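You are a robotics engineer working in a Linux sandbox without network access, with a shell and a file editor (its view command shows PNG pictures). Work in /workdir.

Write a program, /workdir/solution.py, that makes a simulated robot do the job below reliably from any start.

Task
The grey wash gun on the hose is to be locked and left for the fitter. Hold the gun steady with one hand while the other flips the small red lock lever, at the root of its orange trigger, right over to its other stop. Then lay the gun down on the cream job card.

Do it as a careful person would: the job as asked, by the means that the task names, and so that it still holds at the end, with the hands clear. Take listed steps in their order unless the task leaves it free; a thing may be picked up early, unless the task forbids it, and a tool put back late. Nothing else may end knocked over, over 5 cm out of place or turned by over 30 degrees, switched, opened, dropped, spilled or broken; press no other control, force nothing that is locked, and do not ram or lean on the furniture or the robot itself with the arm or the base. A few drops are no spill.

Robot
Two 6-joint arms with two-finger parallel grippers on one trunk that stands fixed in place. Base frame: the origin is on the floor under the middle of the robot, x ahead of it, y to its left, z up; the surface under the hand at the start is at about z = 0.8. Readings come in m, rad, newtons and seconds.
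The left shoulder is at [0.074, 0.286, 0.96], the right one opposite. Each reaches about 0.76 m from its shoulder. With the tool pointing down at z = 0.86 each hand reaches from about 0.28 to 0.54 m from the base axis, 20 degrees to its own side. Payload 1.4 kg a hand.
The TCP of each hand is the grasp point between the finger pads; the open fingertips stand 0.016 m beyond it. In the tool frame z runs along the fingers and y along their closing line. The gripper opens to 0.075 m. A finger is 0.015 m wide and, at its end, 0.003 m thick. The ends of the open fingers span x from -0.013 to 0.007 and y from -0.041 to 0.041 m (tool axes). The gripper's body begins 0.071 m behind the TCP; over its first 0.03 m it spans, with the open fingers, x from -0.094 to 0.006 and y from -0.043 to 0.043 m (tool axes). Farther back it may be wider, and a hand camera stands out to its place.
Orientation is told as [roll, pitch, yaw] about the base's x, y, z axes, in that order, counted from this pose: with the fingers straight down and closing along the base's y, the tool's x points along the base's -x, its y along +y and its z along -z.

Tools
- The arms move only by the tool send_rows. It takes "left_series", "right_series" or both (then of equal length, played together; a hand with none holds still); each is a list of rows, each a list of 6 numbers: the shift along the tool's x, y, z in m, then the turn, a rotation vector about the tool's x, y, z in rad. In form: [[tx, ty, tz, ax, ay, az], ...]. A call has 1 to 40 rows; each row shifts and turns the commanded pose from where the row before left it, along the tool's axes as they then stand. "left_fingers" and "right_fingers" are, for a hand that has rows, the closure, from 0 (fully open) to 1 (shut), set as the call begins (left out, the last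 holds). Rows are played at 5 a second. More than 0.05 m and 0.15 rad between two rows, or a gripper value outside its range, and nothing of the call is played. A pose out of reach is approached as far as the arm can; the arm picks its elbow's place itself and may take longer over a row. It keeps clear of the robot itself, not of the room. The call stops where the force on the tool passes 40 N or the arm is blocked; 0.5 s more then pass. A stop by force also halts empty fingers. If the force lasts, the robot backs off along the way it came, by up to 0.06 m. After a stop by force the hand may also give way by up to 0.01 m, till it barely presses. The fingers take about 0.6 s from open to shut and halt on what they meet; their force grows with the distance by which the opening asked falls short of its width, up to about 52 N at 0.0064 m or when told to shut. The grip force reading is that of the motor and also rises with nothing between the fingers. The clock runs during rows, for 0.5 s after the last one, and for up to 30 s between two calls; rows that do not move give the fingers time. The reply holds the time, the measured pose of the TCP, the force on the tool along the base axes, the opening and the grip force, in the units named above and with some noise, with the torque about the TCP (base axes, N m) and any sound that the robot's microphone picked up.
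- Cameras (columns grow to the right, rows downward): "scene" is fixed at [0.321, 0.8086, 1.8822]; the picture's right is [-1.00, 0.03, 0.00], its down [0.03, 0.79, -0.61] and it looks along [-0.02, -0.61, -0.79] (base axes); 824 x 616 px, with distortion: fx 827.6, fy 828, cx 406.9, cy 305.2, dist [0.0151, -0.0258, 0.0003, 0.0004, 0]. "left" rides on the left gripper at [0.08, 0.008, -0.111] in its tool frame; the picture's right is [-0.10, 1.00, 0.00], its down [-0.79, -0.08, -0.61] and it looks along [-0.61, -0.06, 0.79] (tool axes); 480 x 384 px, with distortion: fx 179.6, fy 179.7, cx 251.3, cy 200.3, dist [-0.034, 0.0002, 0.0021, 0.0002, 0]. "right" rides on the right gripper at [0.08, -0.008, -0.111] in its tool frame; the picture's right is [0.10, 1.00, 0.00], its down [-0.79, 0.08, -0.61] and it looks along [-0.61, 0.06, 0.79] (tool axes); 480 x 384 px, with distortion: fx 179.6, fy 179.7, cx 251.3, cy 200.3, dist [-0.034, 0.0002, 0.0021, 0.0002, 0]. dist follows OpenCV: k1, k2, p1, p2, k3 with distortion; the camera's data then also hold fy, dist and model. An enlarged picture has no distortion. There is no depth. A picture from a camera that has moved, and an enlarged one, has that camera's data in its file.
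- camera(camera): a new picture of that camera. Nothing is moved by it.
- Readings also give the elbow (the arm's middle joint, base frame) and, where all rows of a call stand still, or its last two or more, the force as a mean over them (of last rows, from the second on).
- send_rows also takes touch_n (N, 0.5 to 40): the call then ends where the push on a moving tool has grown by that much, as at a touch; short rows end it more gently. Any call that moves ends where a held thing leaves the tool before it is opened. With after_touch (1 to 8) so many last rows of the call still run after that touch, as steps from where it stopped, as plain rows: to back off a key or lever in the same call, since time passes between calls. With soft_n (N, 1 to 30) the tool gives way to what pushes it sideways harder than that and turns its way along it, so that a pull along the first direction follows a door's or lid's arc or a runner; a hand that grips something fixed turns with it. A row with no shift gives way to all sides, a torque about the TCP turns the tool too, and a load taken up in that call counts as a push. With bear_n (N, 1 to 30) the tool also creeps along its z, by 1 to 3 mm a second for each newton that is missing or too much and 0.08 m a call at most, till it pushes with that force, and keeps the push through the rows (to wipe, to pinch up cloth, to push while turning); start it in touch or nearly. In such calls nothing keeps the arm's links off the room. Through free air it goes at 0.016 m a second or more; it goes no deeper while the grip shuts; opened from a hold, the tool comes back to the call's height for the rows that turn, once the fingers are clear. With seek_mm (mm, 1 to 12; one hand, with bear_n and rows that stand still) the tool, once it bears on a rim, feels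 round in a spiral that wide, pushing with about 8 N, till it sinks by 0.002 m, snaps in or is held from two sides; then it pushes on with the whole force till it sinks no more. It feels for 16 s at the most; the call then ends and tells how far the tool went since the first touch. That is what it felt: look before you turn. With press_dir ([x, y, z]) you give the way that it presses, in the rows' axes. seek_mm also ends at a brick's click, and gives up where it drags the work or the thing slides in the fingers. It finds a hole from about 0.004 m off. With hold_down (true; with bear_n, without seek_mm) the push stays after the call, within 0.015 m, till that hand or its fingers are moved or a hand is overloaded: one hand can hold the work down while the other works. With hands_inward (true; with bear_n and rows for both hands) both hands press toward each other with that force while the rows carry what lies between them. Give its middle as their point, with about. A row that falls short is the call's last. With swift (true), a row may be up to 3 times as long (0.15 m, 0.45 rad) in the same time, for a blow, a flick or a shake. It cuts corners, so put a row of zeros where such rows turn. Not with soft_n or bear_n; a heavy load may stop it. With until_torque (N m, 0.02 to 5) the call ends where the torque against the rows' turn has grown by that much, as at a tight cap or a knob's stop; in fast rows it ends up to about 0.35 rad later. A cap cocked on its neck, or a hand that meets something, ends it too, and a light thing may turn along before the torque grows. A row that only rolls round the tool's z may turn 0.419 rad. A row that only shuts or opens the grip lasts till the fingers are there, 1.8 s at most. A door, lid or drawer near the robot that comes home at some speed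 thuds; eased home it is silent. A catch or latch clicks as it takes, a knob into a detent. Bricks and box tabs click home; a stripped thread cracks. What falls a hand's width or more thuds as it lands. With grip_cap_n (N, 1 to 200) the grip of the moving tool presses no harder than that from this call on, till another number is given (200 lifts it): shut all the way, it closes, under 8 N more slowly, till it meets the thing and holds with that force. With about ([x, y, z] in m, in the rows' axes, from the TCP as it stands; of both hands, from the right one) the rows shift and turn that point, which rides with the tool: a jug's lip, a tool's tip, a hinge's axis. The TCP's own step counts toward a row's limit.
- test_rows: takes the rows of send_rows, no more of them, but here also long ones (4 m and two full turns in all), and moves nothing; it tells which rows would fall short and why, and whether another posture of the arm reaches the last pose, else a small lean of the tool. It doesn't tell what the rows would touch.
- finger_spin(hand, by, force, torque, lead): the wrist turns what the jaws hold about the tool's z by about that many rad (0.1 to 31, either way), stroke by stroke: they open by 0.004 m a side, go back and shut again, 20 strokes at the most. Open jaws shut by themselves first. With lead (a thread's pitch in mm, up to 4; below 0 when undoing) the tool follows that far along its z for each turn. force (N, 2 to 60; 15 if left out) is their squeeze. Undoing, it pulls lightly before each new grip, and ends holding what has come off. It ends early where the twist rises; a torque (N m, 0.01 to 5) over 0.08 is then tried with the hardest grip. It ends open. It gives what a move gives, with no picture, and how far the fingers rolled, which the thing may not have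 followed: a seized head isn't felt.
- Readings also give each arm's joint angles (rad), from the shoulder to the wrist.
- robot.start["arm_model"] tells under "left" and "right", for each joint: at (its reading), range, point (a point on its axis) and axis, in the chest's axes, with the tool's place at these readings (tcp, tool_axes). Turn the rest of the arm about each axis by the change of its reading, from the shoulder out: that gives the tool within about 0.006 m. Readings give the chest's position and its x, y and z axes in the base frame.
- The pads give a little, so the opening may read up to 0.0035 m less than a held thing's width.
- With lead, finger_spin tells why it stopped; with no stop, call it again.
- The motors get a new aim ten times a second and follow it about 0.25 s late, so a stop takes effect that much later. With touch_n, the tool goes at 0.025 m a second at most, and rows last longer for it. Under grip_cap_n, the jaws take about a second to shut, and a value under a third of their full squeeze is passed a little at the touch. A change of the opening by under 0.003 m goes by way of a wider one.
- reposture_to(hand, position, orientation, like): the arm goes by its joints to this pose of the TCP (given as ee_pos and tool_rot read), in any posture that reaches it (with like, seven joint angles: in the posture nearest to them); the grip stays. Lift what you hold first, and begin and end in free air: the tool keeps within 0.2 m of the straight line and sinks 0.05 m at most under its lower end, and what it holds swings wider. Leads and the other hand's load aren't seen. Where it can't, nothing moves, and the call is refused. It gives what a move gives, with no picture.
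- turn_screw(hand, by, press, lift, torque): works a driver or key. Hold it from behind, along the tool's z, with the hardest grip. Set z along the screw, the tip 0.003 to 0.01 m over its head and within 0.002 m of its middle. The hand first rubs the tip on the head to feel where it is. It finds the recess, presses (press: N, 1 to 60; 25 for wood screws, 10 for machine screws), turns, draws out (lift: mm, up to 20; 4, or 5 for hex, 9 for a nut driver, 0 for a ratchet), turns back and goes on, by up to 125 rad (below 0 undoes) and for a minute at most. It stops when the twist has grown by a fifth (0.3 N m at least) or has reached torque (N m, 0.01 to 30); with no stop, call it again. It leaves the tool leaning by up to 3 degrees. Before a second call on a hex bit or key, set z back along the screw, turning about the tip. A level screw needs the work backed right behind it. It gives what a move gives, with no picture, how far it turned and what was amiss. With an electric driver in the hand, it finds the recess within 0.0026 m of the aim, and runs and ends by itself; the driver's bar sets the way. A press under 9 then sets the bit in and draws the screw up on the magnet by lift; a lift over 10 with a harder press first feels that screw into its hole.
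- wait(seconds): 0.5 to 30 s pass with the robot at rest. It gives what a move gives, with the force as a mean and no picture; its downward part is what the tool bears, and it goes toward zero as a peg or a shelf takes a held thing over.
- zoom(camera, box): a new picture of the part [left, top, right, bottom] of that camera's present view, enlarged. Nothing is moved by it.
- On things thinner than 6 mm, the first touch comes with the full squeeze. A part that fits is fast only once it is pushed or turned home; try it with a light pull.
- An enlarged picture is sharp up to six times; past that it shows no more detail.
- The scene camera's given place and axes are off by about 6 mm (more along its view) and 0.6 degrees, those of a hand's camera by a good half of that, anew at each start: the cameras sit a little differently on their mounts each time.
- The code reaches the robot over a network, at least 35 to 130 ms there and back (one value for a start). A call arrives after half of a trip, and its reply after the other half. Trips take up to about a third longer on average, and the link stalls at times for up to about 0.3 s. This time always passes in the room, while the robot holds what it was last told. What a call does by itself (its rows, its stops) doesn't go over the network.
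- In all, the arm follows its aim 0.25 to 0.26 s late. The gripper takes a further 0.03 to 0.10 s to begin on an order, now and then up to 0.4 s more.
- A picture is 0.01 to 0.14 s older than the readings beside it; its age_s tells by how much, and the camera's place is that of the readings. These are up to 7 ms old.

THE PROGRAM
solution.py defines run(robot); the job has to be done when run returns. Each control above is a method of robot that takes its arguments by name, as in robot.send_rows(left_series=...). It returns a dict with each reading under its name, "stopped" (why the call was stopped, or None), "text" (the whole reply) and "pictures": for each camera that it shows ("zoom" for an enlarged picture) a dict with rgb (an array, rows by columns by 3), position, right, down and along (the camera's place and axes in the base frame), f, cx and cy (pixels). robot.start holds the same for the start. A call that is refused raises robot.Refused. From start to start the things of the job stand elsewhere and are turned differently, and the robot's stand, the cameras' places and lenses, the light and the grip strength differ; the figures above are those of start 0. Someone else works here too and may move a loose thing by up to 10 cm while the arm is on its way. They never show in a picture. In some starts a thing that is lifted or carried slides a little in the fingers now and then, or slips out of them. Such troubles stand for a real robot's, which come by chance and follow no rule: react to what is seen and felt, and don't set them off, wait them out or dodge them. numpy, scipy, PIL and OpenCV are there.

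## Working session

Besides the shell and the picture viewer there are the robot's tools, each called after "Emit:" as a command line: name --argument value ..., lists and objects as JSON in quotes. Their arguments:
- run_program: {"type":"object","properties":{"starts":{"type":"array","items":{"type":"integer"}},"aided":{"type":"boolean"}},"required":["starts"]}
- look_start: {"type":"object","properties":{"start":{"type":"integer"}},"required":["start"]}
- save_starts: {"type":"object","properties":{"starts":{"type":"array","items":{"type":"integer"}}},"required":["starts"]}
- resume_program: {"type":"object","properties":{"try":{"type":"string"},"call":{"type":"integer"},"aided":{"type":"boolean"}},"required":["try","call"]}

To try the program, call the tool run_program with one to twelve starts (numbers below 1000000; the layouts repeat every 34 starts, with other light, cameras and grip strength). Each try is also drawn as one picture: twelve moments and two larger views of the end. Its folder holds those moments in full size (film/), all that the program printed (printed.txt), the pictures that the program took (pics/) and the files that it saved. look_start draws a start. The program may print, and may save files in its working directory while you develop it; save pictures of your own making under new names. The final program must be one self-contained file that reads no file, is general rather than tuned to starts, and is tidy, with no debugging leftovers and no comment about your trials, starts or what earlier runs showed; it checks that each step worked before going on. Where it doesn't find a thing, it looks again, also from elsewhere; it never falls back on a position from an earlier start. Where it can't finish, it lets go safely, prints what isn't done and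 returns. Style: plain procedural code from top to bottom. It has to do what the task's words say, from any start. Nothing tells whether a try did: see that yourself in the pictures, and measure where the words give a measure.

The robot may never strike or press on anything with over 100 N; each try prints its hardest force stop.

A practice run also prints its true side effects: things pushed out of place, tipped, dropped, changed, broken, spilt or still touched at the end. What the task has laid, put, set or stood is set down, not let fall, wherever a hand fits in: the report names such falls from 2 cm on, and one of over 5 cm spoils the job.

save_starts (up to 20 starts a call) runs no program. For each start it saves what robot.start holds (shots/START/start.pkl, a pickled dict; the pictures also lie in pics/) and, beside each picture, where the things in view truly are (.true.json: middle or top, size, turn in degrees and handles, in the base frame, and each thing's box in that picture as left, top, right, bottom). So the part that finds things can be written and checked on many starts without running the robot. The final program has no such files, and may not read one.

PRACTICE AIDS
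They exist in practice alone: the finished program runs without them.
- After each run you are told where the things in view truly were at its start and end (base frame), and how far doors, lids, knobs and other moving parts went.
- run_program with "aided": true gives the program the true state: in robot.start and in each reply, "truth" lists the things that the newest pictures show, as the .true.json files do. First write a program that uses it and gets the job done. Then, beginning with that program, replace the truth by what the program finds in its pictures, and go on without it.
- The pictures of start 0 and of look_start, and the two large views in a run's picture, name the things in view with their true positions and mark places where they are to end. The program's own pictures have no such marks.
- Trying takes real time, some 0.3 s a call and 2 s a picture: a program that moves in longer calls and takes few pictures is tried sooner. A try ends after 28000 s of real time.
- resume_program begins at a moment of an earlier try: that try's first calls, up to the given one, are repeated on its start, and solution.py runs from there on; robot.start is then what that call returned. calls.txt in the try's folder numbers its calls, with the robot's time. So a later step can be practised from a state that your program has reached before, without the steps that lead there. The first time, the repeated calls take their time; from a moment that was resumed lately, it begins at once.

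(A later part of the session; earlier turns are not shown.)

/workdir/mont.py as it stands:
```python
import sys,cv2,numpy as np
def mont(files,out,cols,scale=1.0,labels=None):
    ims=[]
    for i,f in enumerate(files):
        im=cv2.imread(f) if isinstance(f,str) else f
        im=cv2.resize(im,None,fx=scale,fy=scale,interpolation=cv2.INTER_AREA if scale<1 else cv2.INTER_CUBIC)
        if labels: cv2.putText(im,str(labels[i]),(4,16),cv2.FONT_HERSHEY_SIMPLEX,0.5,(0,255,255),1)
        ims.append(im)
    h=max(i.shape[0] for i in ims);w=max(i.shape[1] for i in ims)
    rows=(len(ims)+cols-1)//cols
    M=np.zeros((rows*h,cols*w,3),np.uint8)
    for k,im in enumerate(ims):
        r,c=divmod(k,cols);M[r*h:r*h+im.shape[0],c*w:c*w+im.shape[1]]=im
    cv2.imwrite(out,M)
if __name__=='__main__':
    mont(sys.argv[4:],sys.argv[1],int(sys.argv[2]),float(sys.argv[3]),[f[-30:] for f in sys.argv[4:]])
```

```bash
cd /workdir && ls && cat vis.py
```

```text
ba.py
baf.py
base.py
exp.py
fm.py
lib.py
model.pkl
mont.py
mot.py
pics
runs
shots
solution.py
start0
summ.py
t.py
v
vis.py
zm.py
import cv2
import numpy as np
from scipy import ndimage
from scipy.spatial import ConvexHull
from scipy.spatial.transform import Rotation as Rot

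BENCH=0.8
MID=0.012
HALF={
 'lever':('red',[(5.1,2.2,4.7),(-1.4,-4.2,7.0),(13.3,-23.3,5.0),(16.3,-15.8,4.9)]),
 'trigger':('orange',[(16.2,-2.6,3.3),(17.1,-12.5,3.4),(56.3,-32.9,3.4),(56.2,-25.4,3.0)]),
 'tail':('black',[(1.7,67,3),(8.4,64.6,2.3),(10.2,54.5,2.2),(-10.6,49.3,6.4),(-1.7,65.1,6.9),(1.3,64.6,8.3),(7.1,60.1,6.7),(-3.7,59.9,8.7),(9.6,48.8,9),(-6,42.6,10.9),(3,48,12),(8,36,11.5)]),
 'back':('black',[(9.9,49.5,7.1),(37.5,47.2,5.7),(54.8,41.8,2.7),(71.3,28.7,4),(11,45.3,12.1),(37.3,42.3,12.1),(52.4,36.4,8.6),(62.5,25.3,6.7),(14.4,35.1,9.5),(40,30,10),(62.2,18.1,4.5)]),
 'head':('',[(-1,30,13),(-10,16,13),(-5,2,13),(6,12,13),(24,13,13),(24,34,13),(0,35,11),(24,37,11)]),
 'grip':('',[(24,13,13),(24,34,13),(44,32,13),(64,25,13),(64,5,13),(24,37,11),(44,35,11),(22,5,5),(54,-1,5)]),
 'neck':('',[(-3,42,9),(-11,44,3),(-16,20,7),(0,20,10),(3,36,10)]),
}
SLEEVE=[(-15.6,-12.7,11.5),(-21.5,-39.0,11.2)]
FINGER={'tip':[(6.2,0,15),(6.2,1.6,15),(-5.4,0,14.7),(-6,1.8,15),(6.5,0,-12),(7,6.1,-12.4),(-30.4,1.1,-12),(-33,6.5,-12)],
 'root':[(6.5,0,-12),(7,6.1,-12.4),(-30.4,1.1,-12),(-33,6.5,-12),(6.5,2,-50),(7.2,23,-53),(-59.6,1.4,-55),(-79.4,26.7,-47)]}
def finger_parts(width,F=None):
    return {k+str(s):('black',(np.array(v,float)/1000+[0,width/2,0])*[1,s,1]) for k,v in (F or FINGER).items() for s in(1,-1)}
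def mirrored(v):
    v=np.array(v,float)/1000
    return np.vstack([v,v*[1,1,-1]])
def tube(ends):
    e=np.array(ends,float)/1000
    d=e[1,:2]-e[0,:2];d/=np.linalg.norm(d)
    a=np.arange(16)*np.pi/8
    ring=np.c_[-d[1]*np.cos(a),d[0]*np.cos(a),np.sin(a)]
    return np.vstack([[x,y,0]+r*ring for x,y,r in e])
def rz(a): return Rot.from_euler('z',a).as_matrix()
def gun_parts(lever,half=None,sleeve=None):
    parts={k:(c,mirrored(v)) for k,(c,v) in (half or HALF).items()}
    parts['sleeve']=('black',tube(SLEEVE if sleeve is None else sleeve))
    e=np.array(SLEEVE if sleeve is None else sleeve,float);d=(e[1]-e[0])*[1,1,0];thin=np.array([0,0,0.7])
    parts['collar']=('',tube([e[0]-0.45*d-thin,e[0]+0.1*d-thin]))
    parts['nozzle']=('',tube([e[1]-0.1*d-thin,e[1]+0.4*d-thin]))
    parts['lever']=('red',parts['lever'][1]@rz(lever).T)
    return parts
def project(p,X):
    d=np.asarray(X,float)-p['position']
    z=d@p['along'];x=d@p['right']/z;y=d@p['down']/z
    if 'dist' in p:
        k1,k2,p1,p2,k3=p['dist'];r=x*x+y*y;f=1+k1*r+k2*r*r+k3*r**3
        x,y=x*f+2*p1*x*y+p2*(r+2*x*x),y*f+p1*(r+2*y*y)+2*p2*x*y
    return np.stack([p['cx']+p['f']*x,p['cy']+p.get('fy',p['f'])*y],-1)
def on_plane(p,uv,z):
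    K=np.array([[p['f'],0,p['cx']],[0,p.get('fy',p['f']),p['cy']],[0,0,1.]])
    x,y=cv2.undistortPoints(np.array([[uv]],float),K,np.array(p.get('dist',np.zeros(5)),float))[0,0]
    d=p['along']+x*p['right']+y*p['down']
    return p['position']+d*(z-p['position'][2])/d[2]
def ramp(v,a,b): return np.clip((v-a)/(b-a),0,1)
def colours(p):
    im=cv2.GaussianBlur(p['rgb'].astype(np.float32),(0,0),0.8)
    lum=im.mean(2)
    white=np.median(im[lum>=np.percentile(lum,60)],axis=0)
    r,g,b=np.moveaxis(im/white,2,0)
    sat=(r-b)/(r+b+0.12);hue=(g-b)/np.maximum(r-b,0.02)
    vivid=ramp(sat,0.15,0.4)
    return {'red':vivid*ramp(hue,0.27,0.13),'orange':vivid*ramp(hue,0.15,0.29)*ramp(hue,0.8,0.65),
            'black':ramp(np.maximum(r,g),0.55,0.15)*(1-vivid)}
def hidden(eye,X,solid):
    eq=ConvexHull(solid).equations
    a=eq[:,:3]@eye+eq[:,3];b=(X-eye)@eq[:,:3].T
    t=-a/np.where(np.abs(b)<1e-12,1e-12,b)
    enter=np.where(b<0,t,0).max(1);leave=np.where(b>0,t,1).min(1)
    return enter<np.minimum(leave,0.995)
def outline(p,parts,screens=()):
    out=[]
    for name,(colour,V) in parts.items():
        if not colour: continue
        uv=project(p,V)
        h=ConvexHull(uv).vertices
        i,j,t=[],[],[]
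        for a,b in zip(h,np.roll(h,-1)):
            n=int(np.linalg.norm(uv[a]-uv[b])/4+0.5)
            i+=[a]*n;j+=[b]*n;t+=list((np.arange(n)+.5)/max(n,1))
        if not i: continue
        i,j,t=np.array(i),np.array(j),np.array(t)
        X=V[i]+t[:,None]*(V[j]-V[i]);at=project(p,X)
        e=uv[j]-uv[i];nrm=np.c_[e[:,1],-e[:,0]]/np.linalg.norm(e,axis=1)[:,None]
        ok=(at>4).all(1)&(at<np.array(p['rgb'].shape[1::-1])-5).all(1)
        for other,(c,W) in parts.items():
            if other!=name: ok&=~hidden(p['position'],X+(X-p['position'])*(c==colour),W)
        for W in screens: ok&=~hidden(p['position'],X,W)
        out.append(dict(name=name,colour=colour,i=i[ok],j=j[ok],t=t[ok],at=at[ok],n=nrm[ok]))
    return out
def edges(maps,o,reach):
    s=np.arange(-reach-4,reach+4.01,0.5)
    pts=o['at'][:,None]+s[None,:,None]*o['n'][:,None]
    prof=ndimage.map_coordinates(maps[o['colour']],[pts[...,1],pts[...,0]],order=1,mode='nearest')
    fall=-ndimage.gaussian_filter1d(prof,2.0,axis=1,order=1)*5.0
    k=(fall*np.exp(-0.5*(s/reach)**2)*(np.abs(s)<=reach)).argmax(1)
    strength=fall[np.arange(len(k)),k]
    return o['at']+s[k,None]*o['n'],ramp(strength,0.1,0.35)
def placed(x,parts):
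    R=Rot.from_rotvec([x[3],x[4],0]).as_matrix()@rz(x[5])
    return {k:(c,V@R.T+x[:3]) for k,(c,V) in parts.items()}
def fit(p,maps,shape,x,sigma,screens=(),reaches=(24,16,12,8,6,4,3,3),x0=None):
    x=np.array(x,float);x0=x.copy() if x0 is None else x0
    for reach in reaches:
        O=outline(p,shape(x),screens)
        E=[edges(maps,o,reach) for o in O]
        goal=np.vstack([e[0] for e in E]);w=np.concatenate([e[1] for e in E]);n=np.vstack([o['n'] for o in O])
        def miss(x):
            P=shape(x)
            X=np.vstack([P[o['name']][1][o['i']]*(1-o['t'][:,None])+P[o['name']][1][o['j']]*o['t'][:,None] for o in O])
            return ((project(p,X)-goal)*n).sum(1)
        r=miss(x)
        J=np.array([(miss(x+d*1e-5)-r)/1e-5 for d in np.eye(len(x))]).T
        dx=np.zeros(len(x));c=reach/3
        for _ in range(4):
            W=w/(1+((r+J@dx)/c)**2)/(3*c)**2
            H=J.T@(W[:,None]*J)+np.diag(1/sigma**2)
            dx=-np.linalg.solve(H,J.T@(W*r)+(x-x0)/sigma**2)
        x+=dx
    good=w*(np.abs(r+J@dx)<2)
    names=np.concatenate([[o['name']]*len(o['t']) for o in O])
    return x,{k:(round(float(good[names==k].mean()),2),int((names==k).sum())) for k in set(names)},np.sqrt(np.diag(np.linalg.inv(H)))
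def blobs(m,least):
    n,lab,st,cen=cv2.connectedComponentsWithStats((m>0.5).astype(np.uint8))
    return [(cen[k],st[k,4]) for k in range(1,n) if st[k,4]>=least]
def rough_gun(p,maps):
    best=None
    for a,na in blobs(maps['red'],4):
        A=on_plane(p,a,BENCH+MID);px=(np.linalg.norm(A-p['position'])/p['f'])**2
        for b,nb in blobs(maps['orange'],6):
            B=on_plane(p,b,BENCH+MID);d=np.linalg.norm(B-A)
            cost=((d-0.028)/0.008)**2+(np.log(na*px/250e-6)/0.6)**2+(np.log(nb*px/380e-6)/0.6)**2
            if cost<14 and (best is None or cost<best[0]):
                yaw=np.arctan2(*(B-A)[1::-1])+0.33
                best=cost,np.r_[A-rz(yaw)@[0.008,-0.009,0],0,0,yaw,0]
    return None if best is None else best[1]
def draw(p,parts,screens=()):
    im=p['rgb'][:,:,::-1].copy();im=(255*(im/255.)**0.7).astype(np.uint8)
    for o in outline(p,parts,screens):
        for a in o['at']: cv2.circle(im,(int(round(a[0])),int(round(a[1]))),1,(0,255,0),-1)
    return im
```

```bash
cd /workdir && cat mot.py && cat exp.py
```

```text
DOWN=np.diag([-1.,1,-1])
TIP=np.array([0,0,0.015])
JOINTS=[0,1,3,4,5,6]
LAG_LOW=np.array([-3,-11,-10,-4,-7,-5])/1000
LAG_HIGH=np.array([3,11,5,8,7,4])/1000
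S={}
def attitude(heading,lean,side=0):
    return Rot.from_euler('ZXY',[heading,side,lean],degrees=True).as_matrix()@DOWN
def turn_between(A,B): return Rot.from_matrix(B@A.T).as_rotvec()
def read_pose(hand):
    r=S['reading'];R=Rot.from_euler('xyz',r[hand+'_tool_rot']).as_matrix()@DOWN
    return np.array(r[hand+'_ee_pos'])+R@TIP,R
def jacobian(hand):
    m=S['arms'][hand];q=S['reading'][hand+'_joint angles']
    R=np.array(S['reading']['chest axes']).T;t=np.array(S['reading']['chest position']);tip=read_pose(hand)[0];J=[]
    for j in JOINTS:
        a=np.array(m['axis'][j]);a=a/np.linalg.norm(a);p=np.array(m['point'][j])
        J.append(np.r_[np.cross(R@a,tip-R@p-t),R@a])
        Q=Rot.from_rotvec(a*(q[j]-m['at'][j])).as_matrix()
        t=t+R@(p-Q@p);R=R@Q
    return np.array(J).T
def rows_through(start,poses,step,turn=0.12):
    rows=[];p,R=start
    for p1,R1 in poses:
        rv=Rot.from_matrix(R.T@R1).as_rotvec()
        n=max(1,int(np.ceil(max(np.linalg.norm(p1-p)/step,np.linalg.norm(rv)/turn))))
        for i in range(n):
            A=R@Rot.from_rotvec(rv*i/n).as_matrix();B=R@Rot.from_rotvec(rv*(i+1)/n).as_matrix()
            rows.append(np.r_[A.T@((p1-p)/n-(B-A)@TIP),rv/n].tolist())
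        p,R=p1,R1
    return rows
def reachable(hand,poses):
    rows=rows_through(S['aim'][hand],poses,0.04)
    if len(rows)>40: rows=rows_through(S['aim'][hand],poses,1.0,3.0)
    r=S['robot'].test_rows(**{hand+'_series':rows})
    if 'fall short' in r['text']: print('   unreachable',r['text'])
    return 'fall short' not in r['text']
def send(hand,poses,step=0.03,fingers=None,rest=0,**options):
    rows=rows_through(S['aim'][hand],poses,step)+[[0.]*6]*rest
    if fingers is not None: options[hand+'_fingers']=fingers
    for i in range(0,len(rows),40):
        r=S['reading']=S['robot'].send_rows(**{hand+'_series':rows[i:i+40]},**options)
        extra=[l for l in r['text'].split('\n') if not l.startswith(('left_','right_','chest','clock','left joints','right joints','stops so'))]
        if extra: print('   !!',extra)
        if r['stopped'] or 'out of reach' in r['text']:
            S['aim'][hand]=read_pose(hand)
            return False
    S['aim'][hand]=poses[-1]
    return True
def glide(hand,points,R1=None,step=0.01,say='',**options):
    J=jacobian(hand);p,R=read_pose(hand);a,A=S['aim'][hand]
    R1=R if R1 is None else R1
    lag=np.linalg.solve(J,np.r_[a-p,turn_between(R,A)]);poses=[]
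    for p1 in np.atleast_2d(points):
        dq=np.linalg.solve(J,np.r_[p1-p,turn_between(R,R1)])
        full=np.where(dq>0,np.maximum(lag,LAG_HIGH),np.minimum(lag,LAG_LOW))
        lag=lag+(full-lag)*np.clip(np.abs(dq)/0.003,0,1)
        d=J@lag
        poses.append((p1+d[:3],Rot.from_rotvec(d[3:]).as_matrix()@R1));p,R=p1,R1
    ok=send(hand,poses,step,**options)
    m,M=read_pose(hand);r=S['reading']
    print(f"{r['clock']:.1f} {say} {hand}",(p*1000).round(1),'err',((m-p)*1000).round(1),'rot',np.degrees(turn_between(R1,M)).round(1),'F',r[hand+'_wrist_force'],'w',r[hand+'_gripper_width'],r[hand+'_grasp_force'])
    return ok
def tool_frame(hand):
    p,R=read_pose(hand)
    return p-R@TIP,R
def camera_now(hand):
    t,R=tool_frame(hand);c=dict(S['lens'][hand])
    c['position']=t+R@c['position']
    for k in('right','down','along'): c[k]=R@c[k]
    return c
def in_tool(p,hand):
    t,R=tool_frame(hand);c=dict(p);c['position']=R.T@(p['position']-t)
    for k in('right','down','along'): c[k]=R.T@p[k]
    return c
def zoom_on(name,cam,points,margin):
    uv=project(cam,points);h,w=cam['rgb'].shape[:2]
    mid=(uv.min(0)+uv.max(0))/2
    half=max(np.ptp(uv[:,0]),np.ptp(uv[:,1])*w/h)/2+margin*cam['f']/np.linalg.norm(np.mean(points,0)-cam['position'])
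    half=np.clip(half,w/12,w/2)*np.array([1,h/w]);mid=np.clip(mid,half,np.array([w,h])-half)
    r=S['robot'].zoom(camera=name,box=[int(v) for v in np.r_[mid-half,mid+half]])
    S['last']=r
    return r['pictures']['zoom']
def calibrate(hand):
    w=S['reading'][hand+'_gripper_width']
    t,R=tool_frame(hand)
    p=in_tool(zoom_on(hand,camera_now(hand),np.array([[0.006,s*0.04,z] for s in(1,-1) for z in(0.015,-0.012)])@R.T+t,0.012),hand)
    x,q,sd=fit(p,colours(p),lambda x:placed(x,finger_parts(w)),np.zeros(6),np.array([.003,.003,.003,.006,.006,.006]))
    print('mount',hand,(x*1000).round(1),q)
    S['mount'][hand]=x
def frame_of(x): return x[:3],Rot.from_rotvec([x[3],x[4],0]).as_matrix()@rz(x[5])
def true_tip(hand):
    t,R=tool_frame(hand);m,M=frame_of(S['mount'][hand])
    return t+R@(m+M@TIP),R@M
def finger_screens(hand):
    t,R=tool_frame(hand);w=S['reading'][hand+'_gripper_width']
    grow=np.array([[a,b,c] for a in(-1,1) for b in(-1,1) for c in(-1,1)])*0.0012
    return [(V[:,None]+grow).reshape(-1,3)@R.T+t for c,V in placed(S['mount'][hand],finger_parts(w)).values()]
def gun_shape(x): return placed(x,gun_parts(x[6]))
def snap(p,maps,x,screens,span):
    O=outline(p,gun_shape(x),screens);s=np.arange(-span,span+1,3.);score=0
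    for o in O:
        m=cv2.GaussianBlur(maps[o['colour']],(0,0),3)
        for sign in(1,-1):
            a=o['at']-sign*4*o['n']
            u=np.clip(a[:,0,None,None]+s[None,None,:],0,m.shape[1]-1).astype(int);v=np.clip(a[:,1,None,None]+s[None,:,None],0,m.shape[0]-1).astype(int)
            score=score+sign*m[v,u].sum(0)*(1 if o['colour']=='black' else 2)
    j,i=np.unravel_index(np.argmax(score),score.shape)
    x=x.copy();x[:3]+=(s[i]*p['right']+s[j]*p['down'])*((x[:3]-p['position'])@p['along'])/p['f']
    return x
GUN_BOX=np.array([[-28,-45,0],[-10,66,0],[10,66,0],[70,30,0],[58,-33,0]])/1000
def look(name,x,margin=0.02,free=1e-4):
    cam=S['lens']['scene'] if name=='scene' else camera_now(name)
    t,R=frame_of(x)
    p=zoom_on(name,cam,GUN_BOX@R.T+t,margin);maps=colours(p)
    screens=[] if name=='scene' else finger_screens(name)
    sg=np.array([.03,.03,.006,.012,.012,.2,free]) if name=='scene' else np.array([.02,.02,.012,.06,.06,.08,free])
    x=snap(p,maps,x,screens,90)
    x0=x.copy();x0[2:5]=[BENCH+MID,0,0]
    x,q,sd=fit(p,maps,gun_shape,x,sg,screens,x0=x0)
    S['n']=S.get('n',0)+1;cv2.imwrite(f"fit{S['n']:02d}_{name}.png",draw(p,gun_shape(x),screens))
    print(f"   look{S['n']}",name,(x[:3]*1000).round(1),np.degrees(x[3:]).round(1),{k[:3]:v[0] for k,v in sorted(q.items())},end=' ')
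    if name!='scene':
        a,A=relative(name,x);print('tip',(a*1000).round(1),'att',Rot.from_matrix(A@DOWN).as_euler('ZXY',degrees=True).round(1),end='')
    print();tr()
    return x
def tr():
    T={t['name']:t for t in S['last'].get('truth',[])}
    if 'trigger lock' in T and 'wash gun trigger' in T and 'wash gun' in T:
        l,t,g=T['trigger lock'],T['wash gun trigger'],T['wash gun'];d=np.subtract(g['centre'],l['pivot'])
        print('      truth',l['pivot'],'yaw %.0f'%(np.degrees(np.arctan2(d[1],d[0]))+8.5),l['axis'],'lock',l['now'],'trig',t['now'],g['foot_top_z'])
def relative(hand,x):
    t,R=frame_of(x);p,M=true_tip(hand)
    return R.T@(p-t),R.T@M
def aim_for(hand,x,points,A1=None):
    a,A=relative(hand,x);p,R=read_pose(hand);Z=rz(x[5])
    return p+(np.asarray(points)-a)@Z.T,(R if A1 is None else Z@A1@A.T@Z.T@R)
def begin(robot):
    S.clear();r=robot.start
    S.update(robot=robot,reading=r,arms=r['arm_model'],aim={},mount={},lens={'scene':r['pictures']['scene']})
    for h in('left','right'):
        S['aim'][h]=read_pose(h);S['lens'][h]=in_tool(r['pictures'][h],h)
np.set_printoptions(precision=4,suppress=True,linewidth=170)
def mm(*a): return np.array(a,float)/1000
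def run(robot):
    begin(robot)
    calibrate('left');calibrate('right')
    p=S['lens']['scene'];x=rough_gun(p,colours(p));x=look('scene',x)
    g=x.copy();g[2:5]=[0.812,0,0];t,Z=frame_of(g)
    AL=attitude(-100,-35)
    send('left',[(t+Z@mm(1,62,65),Z@AL)],fingers=0.4)
    xl=look('left',g)
    glide('left',*aim_for('left',xl,mm(2,68,30),AL));xl=look('left',xl)
    glide('left',*aim_for('left',xl,mm(2,68,-5),AL));xl=look('left',xl)
    glide('left',*aim_for('left',xl,mm(1,56,-6),AL));xl=look('left',xl)
    send('left',[S['aim']['left']],fingers=1,rest=4);xl=look('left',xl);print(S['reading']['text'])
    x=look('scene',x)
    g=x.copy();g[2:5]=[0.812,0,0];t,Z=frame_of(g)
    AR=attitude(-85,18,15)
    send('right',[(t+Z@mm(0,-32,55),Z@AR)],fingers=1)
    xr=look('right',g)
    glide('right',*aim_for('right',xr,mm(3,-31,22),AR));xr=look('right',xr,0.005)
    glide('right',*aim_for('right',xr,mm(3,-31,-6),AR));xr=look('right',xr,0.005)
    for a in(0,8,16,24,32,40):
        c=rz(np.radians(a))@mm(7.5,-19,-6)+mm(0.5,-6,0)
        glide('right',*aim_for('right',xr,c,AR),say=f'arc {a}');xr=look('right',xr,0.005,0.3)
    glide('right',*aim_for('right',xr,mm(5,-32,-5),AR));xr=look('right',xr,0.005,0.3)
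    glide('right',*aim_for('right',xr,mm(5,-32,30),AR));xr=look('right',xr,0.005,0.3)
    send('right',[(np.array([0.28,-0.2,0.95]),attitude(-30,0))])
    p,R=read_pose('left')
    for dz in(10,25,45):
        glide('left',p+mm(0,0,dz),R);xl=look('left',xl);look('scene',x)
    glide('left',p+mm(-30,120,45),R);xl=look('left',xl);x[:3]+=mm(-30,120,30);look('scene',x)
    robot.camera(camera='scene')
```

```bash
cd /workdir && cat runs/008_start18/printed.txt | head -200; ls runs/008_start18; cat fm.py zm.py
```

```text
mount left [ 3.1 -3.9  0.7  0.4  0.7  1.1] {np.str_('root1'): (0.99, 37), np.str_('tip-1'): (0.8, 68), np.str_('root-1'): (1.0, 16), np.str_('tip1'): (0.91, 67)}
mount right [-3.9  3.4 -0.7 -4.   1.4  0.9] {np.str_('root1'): (1.0, 12), np.str_('tip-1'): (0.77, 67), np.str_('root-1'): (0.7, 30), np.str_('tip1'): (0.93, 68)}
   look1 scene [400.5 -71.  822.4] [-0.7  0.8  0.2 -0. ] {'bac': 0.63, 'lev': 0.75, 'sle': 0.57, 'tai': 0.65, 'tri': 0.87} 
      truth [0.399, -0.069, 0.812] yaw -0 [0.01, 0.01, 1.0] lock 0.0 trig -0.0 [0.798, 0.825]
   look2 left [395.4 -56.5 804.1] [ 1.   2.4 -0.6 -0. ] {'bac': 0.56, 'lev': 0.86, 'sle': 0.58, 'tai': 0.4, 'tri': 0.98} tip [-4.  51.8 71.2] att [-99.2   2.5 -35. ]
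      truth [0.399, -0.069, 0.812] yaw -0 [0.01, 0.01, 1.0] lock 0.0 trig -0.0 [0.798, 0.825]
6.9  left [404.6   7.4 837.4] err [2.4 1.1 0.3] rot [-0.1 -0.1 -0. ] F [0.1, 0.5, 1.5] w 0.0451 0.0
   look3 left [396.5 -56.1 804.9] [ 1.   2.1 -0.6 -0. ] {'bac': 0.45, 'lev': 0.85, 'sle': 0.57, 'tai': 0.43, 'tri': 1.0} tip [ 5.1 68.1 29.7] att [-100.    -0.1  -35.1]
      truth [0.399, -0.069, 0.812] yaw -0 [0.01, 0.01, 1.0] lock 0.0 trig -0.0 [0.798, 0.825]
8.8  left [403.9   8.5 803.1] err [ 1.  -0.3 -0.3] rot [ 0.3 -0.   0.2] F [0.7, 0.0, 1.4] w 0.0451 0.1
   look4 left [396.2 -61.3 802.5] [ 0.3  2.1 -2.2 -0. ] {'bac': 0.27, 'sle': 0.77, 'tai': 0.25} tip [ 2.5 72.5 -2. ] att [-98.2  -0.2 -34. ]
      truth [0.399, -0.069, 0.812] yaw -0 [0.01, 0.01, 1.0] lock 0.0 trig -0.0 [0.798, 0.825]
10.5  left [402.8  -8.2 798.8] err [2.4 7.4 1.8] rot [0.9 0.2 0.8] F [-7.5, 6.6, 2.5] w 0.0449 0.3
   look5 left [395.4 -61.7 804. ] [ 1.1  2.4 -1.7 -0. ] {'bac': 0.29, 'sle': 0.83, 'tai': 0.19} tip [ 4.6 63.8 -6.4] att [-99.7   0.  -34.9]
      truth [0.398, -0.07, 0.812] yaw 0 [0.01, 0.01, 1.0] lock 0.0 trig -0.0 [0.798, 0.825]
   look6 left [393.2 -67.3 805.7] [ 4.1  4.1 -1.4 -0. ] {'bac': 0.55, 'sle': 0.88, 'tai': 0.2} tip [  4.3  66.7 -11.4] att [-100.2    1.7  -37.9]
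      truth [0.396, -0.078, 0.812] yaw -1 [0.01, 0.01, 1.0] lock 0.0 trig -0.0 [0.798, 0.825]
clock: 12.8
left_ee_pos: [0.4044, 0.0052, 0.8132]
left_tool_rot: [-0.066, -0.604, -1.733]
left_wrist_force: [-0.3, 2.1, 3.8]
left_mean force: [-0.93, 2.8, 2.94]
left_moment: [0.02, -0.01, 0.04]
left_gripper_width: 0.0174
left_grasp_force: 59.5
left_joint angles: [0.581, 0.723, 0.0, 1.543, 0.674, 0.995, -1.114]
left_elbow: [0.2253, 0.1967, 1.1588]
right_ee_pos: [0.3038, -0.1366, 1.0043]
right_tool_rot: [-0.014, 0.007, 0.003]
right_wrist_force: [-0.5, 1.0, -0.4]
right_mean force: [0.14, -0.21, 0.07]
right_moment: [0.0, 0.0, 0.01]
right_gripper_width: 0.0752
right_grasp_force: 0.0
right_joint angles: [0.522, 0.243, 0.0, 1.457, 1.454, 1.58, 0.518]
right_elbow: [0.1339, -0.2572, 1.2157]
left joints allow a turn about the tool's z of: [0.873, -3.316]
chest position: [-0.0001, 0.0002, 0.96]
chest axes: [[1.0, 0.0, 0.0001], [0.0, 1.0, -0.0001], [-0.0001, 0.0001, 1.0]]
   look7 scene [396.6 -80.  821.2] [-0.8  0.8 -0.2 -0. ] {'bac': 0.6, 'lev': 0.75, 'sle': 0.56, 'tai': 0.1, 'tri': 0.84} 
      truth [0.396, -0.078, 0.812] yaw -1 [0.01, 0.01, 1.0] lock 0.0 trig -0.0 [0.798, 0.825]
   look8 right [397.3 -87.7 802.7] [-1.9  3.7 -3.4 -0. ] {'bac': 0.74, 'lev': 0.92, 'sle': 0.95, 'tai': 0.53, 'tri': 0.79} tip [  0.3 -28.4  66. ] att [-81.9  18.9  19.7]
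      truth [0.396, -0.078, 0.812] yaw -1 [0.01, 0.01, 1.0] lock 0.0 trig -0.0 [0.798, 0.825]
19.2  right [ 398.9 -113.   825.3] err [-0.5  0.6 -2.8] rot [ 0.  -0.1 -0.1] F [-3.1, -0.7, 1.3] w 0.0 46.2
   look9 right [400.9 -87.  803.2] [-1.6  6.2 -3.3 -0. ] {'bac': 0.85, 'lev': 0.83, 'sle': 0.91, 'tai': 0.61, 'tri': 0.9} tip [  0.8 -29.8  18.7] att [-85.2  17.5  17.9]
      truth [0.396, -0.078, 0.812] yaw -1 [0.01, 0.01, 1.0] lock 0.0 trig -0.0 [0.798, 0.825]
20.9  right [ 400.6 -113.7  797.8] err [-0.1  0.8  0.5] rot [-0.   0.2 -0. ] F [-4.4, 0.2, 0.0] w 0.0 45.3
   look10 right [404.5 -87.9 804. ] [-1.5  6.3 -3.6 -0. ] {'bac': 0.88, 'lev': 0.8, 'sle': 0.75, 'tai': 0.61, 'tri': 0.9} tip [  2.  -28.6  -6.4] att [-84.6  15.   17.8]
      truth [0.396, -0.078, 0.812] yaw -1 [0.01, 0.01, 1.0] lock 0.0 trig -0.0 [0.798, 0.825]
22.1 arc 0 right [ 406.6 -109.7  798.7] err [-1.8  0.3 -0.5] rot [-0.1  0.2 -0. ] F [-3.9, -1.4, 1.7] w 0.0 46.0
   look11 right [403.3 -86.  804.9] [-1.4  6.4 -3.3  1. ] {'bac': 0.87, 'lev': 0.82, 'sle': 0.87, 'tai': 0.6, 'tri': 0.9} tip [  7.4 -26.7  -6.8] att [-85.3  14.9  17.9]
      truth [0.396, -0.078, 0.812] yaw -1 [0.01, 0.01, 1.0] lock 0.8 trig -0.0 [0.798, 0.825]
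23.4 arc 8 right [ 408.2 -106.7  799. ] err [-1.6 -1.2 -0.5] rot [-0.1  0.6  0. ] F [-2.1, -1.2, 0.4] w 0.0 45.8
   look12 right [403.3 -85.9 805.4] [-1.4  6.4 -3.2  7.2] {'bac': 0.85, 'lev': 0.68, 'sle': 0.9, 'tai': 0.61, 'tri': 0.88} tip [  9.  -25.2  -6.8] att [-85.   14.4  17.8]
      truth [0.396, -0.078, 0.812] yaw -1 [0.01, 0.01, 1.0] lock 8.1 trig -0.0 [0.798, 0.825]
24.6 arc 16 right [ 410.6 -105.2  799.2] err [-0.5 -0.  -0.9] rot [-0.2  0.1 -0.2] F [-3.7, -1.7, 0.8] w 0.0 45.3
   look13 right [403.2 -86.1 805.6] [-1.2  6.4 -3.2 18.6] {'bac': 0.85, 'lev': 0.55, 'sle': 0.9, 'tai': 0.65, 'tri': 0.93} tip [ 12.5 -22.1  -6.6] att [-85.1  14.8  17.7]
      truth [0.396, -0.078, 0.812] yaw -1 [0.01, 0.01, 1.0] lock 22.0 trig -0.0 [0.798, 0.825]
25.9 arc 24 right [ 412.8 -103.5  798.9] err [-0.8 -0.6 -0.5] rot [-0.2  0.2  0.1] F [-6.7, -2.7, 1.4] w 0.0 45.5
   look14 right [403.6 -85.5 805.8] [-1.   6.3 -3.1 23.2] {'bac': 0.85, 'lev': 0.56, 'sle': 0.88, 'tai': 0.6, 'tri': 0.94} tip [ 13.9 -21.6  -6.4] att [-84.9  14.8  17.5]
      truth [0.396, -0.078, 0.812] yaw -1 [0.01, 0.01, 1.0] lock 27.8 trig -0.0 [0.798, 0.825]
27.2 arc 32 right [ 415.2 -100.8  798.8] err [-1.7 -2.3 -2.6] rot [-0.6  0.7 -0.3] F [-3.4, -1.5, 1.1] w 0.0 46.3
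   look15 right [403.4 -85.5 805.9] [-0.9  6.4 -3.  26.8] {'bac': 0.86, 'lev': 0.56, 'sle': 0.92, 'tai': 0.64, 'tri': 0.85} tip [ 15.8 -20.5  -8.5] att [-85.2  14.4  17.3]
      truth [0.396, -0.078, 0.812] yaw -1 [0.01, 0.01, 1.0] lock 30.0 trig -0.0 [0.798, 0.825]
28.4 arc 40 right [416.4 -98.5 798.7] err [-2.8 -4.1 -2.8] rot [-0.7  0.9 -0.2] F [-3.1, -2.8, 1.0] w 0.0 45.4
   look16 right [403.4 -85.4 806.3] [-0.8  6.4 -3.  26.9] {'bac': 0.86, 'lev': 0.6, 'sle': 0.89, 'tai': 0.66, 'tri': 0.85} tip [ 16.  -20.1  -9.1] att [-85.1  14.1  17.2]
      truth [0.396, -0.078, 0.812] yaw -1 [0.01, 0.01, 1.0] lock 30.0 trig -0.0 [0.798, 0.825]
30.1  right [ 402.  -113.9  800. ] err [5.1 4.4 3.5] rot [ 1.2 -1.2  0.2] F [4.2, 2.2, -1.7] w 0.0 45.8
   look17 right [404.2 -87.5 804.9] [-1.1  6.4 -3.4 26.2] {'bac': 0.86, 'lev': 0.67, 'sle': 0.94, 'tai': 0.65, 'tri': 0.84} tip [  8.2 -25.3  -1.2] att [-84.7  16.2  19.6]
      truth [0.396, -0.078, 0.812] yaw -1 [0.01, 0.01, 1.0] lock 30.0 trig -0.0 [0.798, 0.825]
32.0  right [ 403.5 -116.   834.7] err [ 0.7 -0.4 -1.1] rot [-0.2  0.1 -0.3] F [1.1, -0.1, -4.5] w 0.0 45.8
   look18 right [400.8 -87.4 805.5] [-1.2  6.7 -3.3 26.4] {'bac': 0.86, 'lev': 0.61, 'sle': 0.89, 'tai': 0.67, 'tri': 0.86} tip [  5.6 -33.2  28. ] att [-85.5  15.1  18.1]
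      truth [0.396, -0.078, 0.812] yaw -1 [0.01, 0.01, 1.0] lock 30.0 trig -0.0 [0.798, 0.825]
36.2  left [402.1  -3.1 810.9] err [-4.4  3.4 -6.1] rot [ 1.3  1.1 -0.1] F [-4.0, 2.9, -2.7] w 0.0174 59.9
   look19 left [389.2 -65.1 806.8] [ 2.7  3.3 -1.7 -0. ] {'bac': 0.28, 'sle': 0.86, 'tai': 0.53} tip [ 3.3 68.1 -7. ] att [-100.    -0.7  -35.6]
      truth [0.392, -0.075, 0.813] yaw -0 [0.02, -0.02, 1.0] lock 30.0 trig -0.0 [0.796, 0.827]
   look20 scene [390.9 -77.6 820.4] [-0.3  1.3  0.5 -0. ] {'bac': 0.57, 'lev': 0.05, 'sle': 0.56, 'tai': 0.14, 'tri': 0.72} 
      truth [0.392, -0.075, 0.813] yaw -0 [0.02, -0.02, 1.0] lock 30.0 trig -0.0 [0.796, 0.827]
38.7  left [402.1  -3.1 825.9] err [-5.9  4.7 -5.8] rot [1.6 1.7 0.2] F [-0.7, 0.0, -5.2] w 0.0174 60.2
   look21 left [387.9 -65.8 817.3] [ 6.5  3.9 -2.3 -0. ] {'bac': 0.43, 'sle': 0.79, 'tai': 0.68} tip [ 2.  70.2 -6.9] att [-99.2  -0.  -39. ]
      truth [0.39, -0.074, 0.823] yaw 0 [0.03, -0.09, 1.0] lock 30.0 trig -0.0 [0.799, 0.843]
   look22 scene [380.2 -79.  818. ] [-0.2  0.5  2.1 -0. ] {'bac': 0.61, 'lev': 0.05, 'sle': 0.48, 'tai': 0.05, 'tri': 0.69} 
      truth [0.39, -0.074, 0.823] yaw 0 [0.03, -0.09, 1.0] lock 30.0 trig -0.0 [0.799, 0.843]
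41.2  left [402.1  -3.1 845.9] err [-3.2  4.2 -1.2] rot [1.2 1.3 0.2] F [0.7, -0.9, -5.8] w 0.0171 59.8
   look23 left [382.4 -95.9 830.5] [ 2.4  1.3  0.9 -0. ] {'bac': 0.35, 'sle': 0.0, 'tai': 0.6} tip [ 14.2 100.1   8.3] att [-102.3   -2.9  -35.8]
      truth [0.391, -0.074, 0.838] yaw -1 [0.0, -0.22, 0.98] lock 30.0 trig -0.0 [0.806, 0.867]
   look24 scene [367.  -84.8 811. ] [ 0.3  0.2  1.2 -0. ] {'bac': 0.24, 'lev': 0.12, 'sle': 0.47, 'tai': 0.02, 'tri': 0.54} 
      truth [0.393, -0.075, 0.84] yaw -0 [-0.02, -0.26, 0.97] lock 30.0 trig -0.0 [0.804, 0.874]
46.0  left [372.1 116.9 845.9] err [ 3.7 -5.4  9. ] rot [-1.3 -0.9 -0.4] F [1.2, -1.6, -3.5] w 0.017 60.7
   look25 left [384.9 -77.3 805.9] [ 0.5 -1.   1.  -0. ] {'bac': 0.36, 'lev': 0.0, 'sle': 0.0, 'tai': 0.08, 'tri': 0.0} tip [ -8.4 192.2  45.4] att [-103.1   -2.9  -36.4]
      truth [0.369, 0.04, 0.844] yaw -2 [-0.06, -0.3, 0.95] lock 30.0 trig -0.0 [0.803, 0.887]
   look26 scene [339.2  35.4 812.5] [ 0.3 -0.1  1.7 -0. ] {'bac': 0.18, 'lev': 0.16, 'sle': 0.27, 'tai': 0.02, 'tri': 0.42} 
      truth [0.369, 0.04, 0.844] yaw -2 [-0.06, -0.3, 0.95] lock 30.0 trig -0.0 [0.802, 0.887]
calls.txt
film
film.png
fit01_scene.png
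fit02_left.png
fit03_left.png
fit04_left.png
fit05_left.png
fit06_left.png
fit07_scene.png
fit08_right.png
fit09_right.png
fit10_right.png
fit11_right.png
fit12_right.png
fit13_right.png
fit14_right.png
fit15_right.png
fit16_right.png
fit17_right.png
fit18_right.png
fit19_left.png
fit20_scene.png
fit21_left.png
fit22_scene.png
fit23_left.png
fit24_scene.png
fit25_left.png
fit26_scene.png
pics
printed.txt
solution.py
import sys,glob,cv2,os
from mont import mont
d=sys.argv[1];sel=sys.argv[2] if len(sys.argv)>2 else ':'
w=int(sys.argv[3]) if len(sys.argv)>3 else 400
fs=sorted(glob.glob(d+'/fit*.png')+glob.glob(d+'/*/fit*.png'))
fs=eval(f'fs[{sel}]') if ':' in sel else [fs[int(i)-1] for i in sel.split(',')]
ims=[cv2.resize(cv2.imread(f),(w,int(w*.8)),interpolation=cv2.INTER_AREA) for f in fs]
mont(ims,'/workdir/v/m1.png',max(1,min(len(ims),1600//w)),1,[os.path.basename(f)[3:-4] for f in fs])
import sys,glob,cv2,os
from mont import mont
d=sys.argv[1];sel=sys.argv[2] if len(sys.argv)>2 else ':'
w=int(sys.argv[3]) if len(sys.argv)>3 else 400
fs=sorted(glob.glob(d+'/pics/*zoom.png'))
fs=eval(f'fs[{sel}]') if ':' in sel else [fs[int(i)] for i in sel.split(',')]
ims=[cv2.resize(cv2.imread(f),(w,int(w*.8)),interpolation=cv2.INTER_AREA) for f in fs]
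mont(ims,'/workdir/v/m1.png',max(1,min(len(ims),1600//w)),1,[os.path.basename(f)[:3] for f in fs])
```

```bash
cd /workdir && python3 fm.py runs/008_start18 1,2,3,4,5,6,7,8,10,13,16,18,19,21,23,25 400
```

```text
(no output)
```

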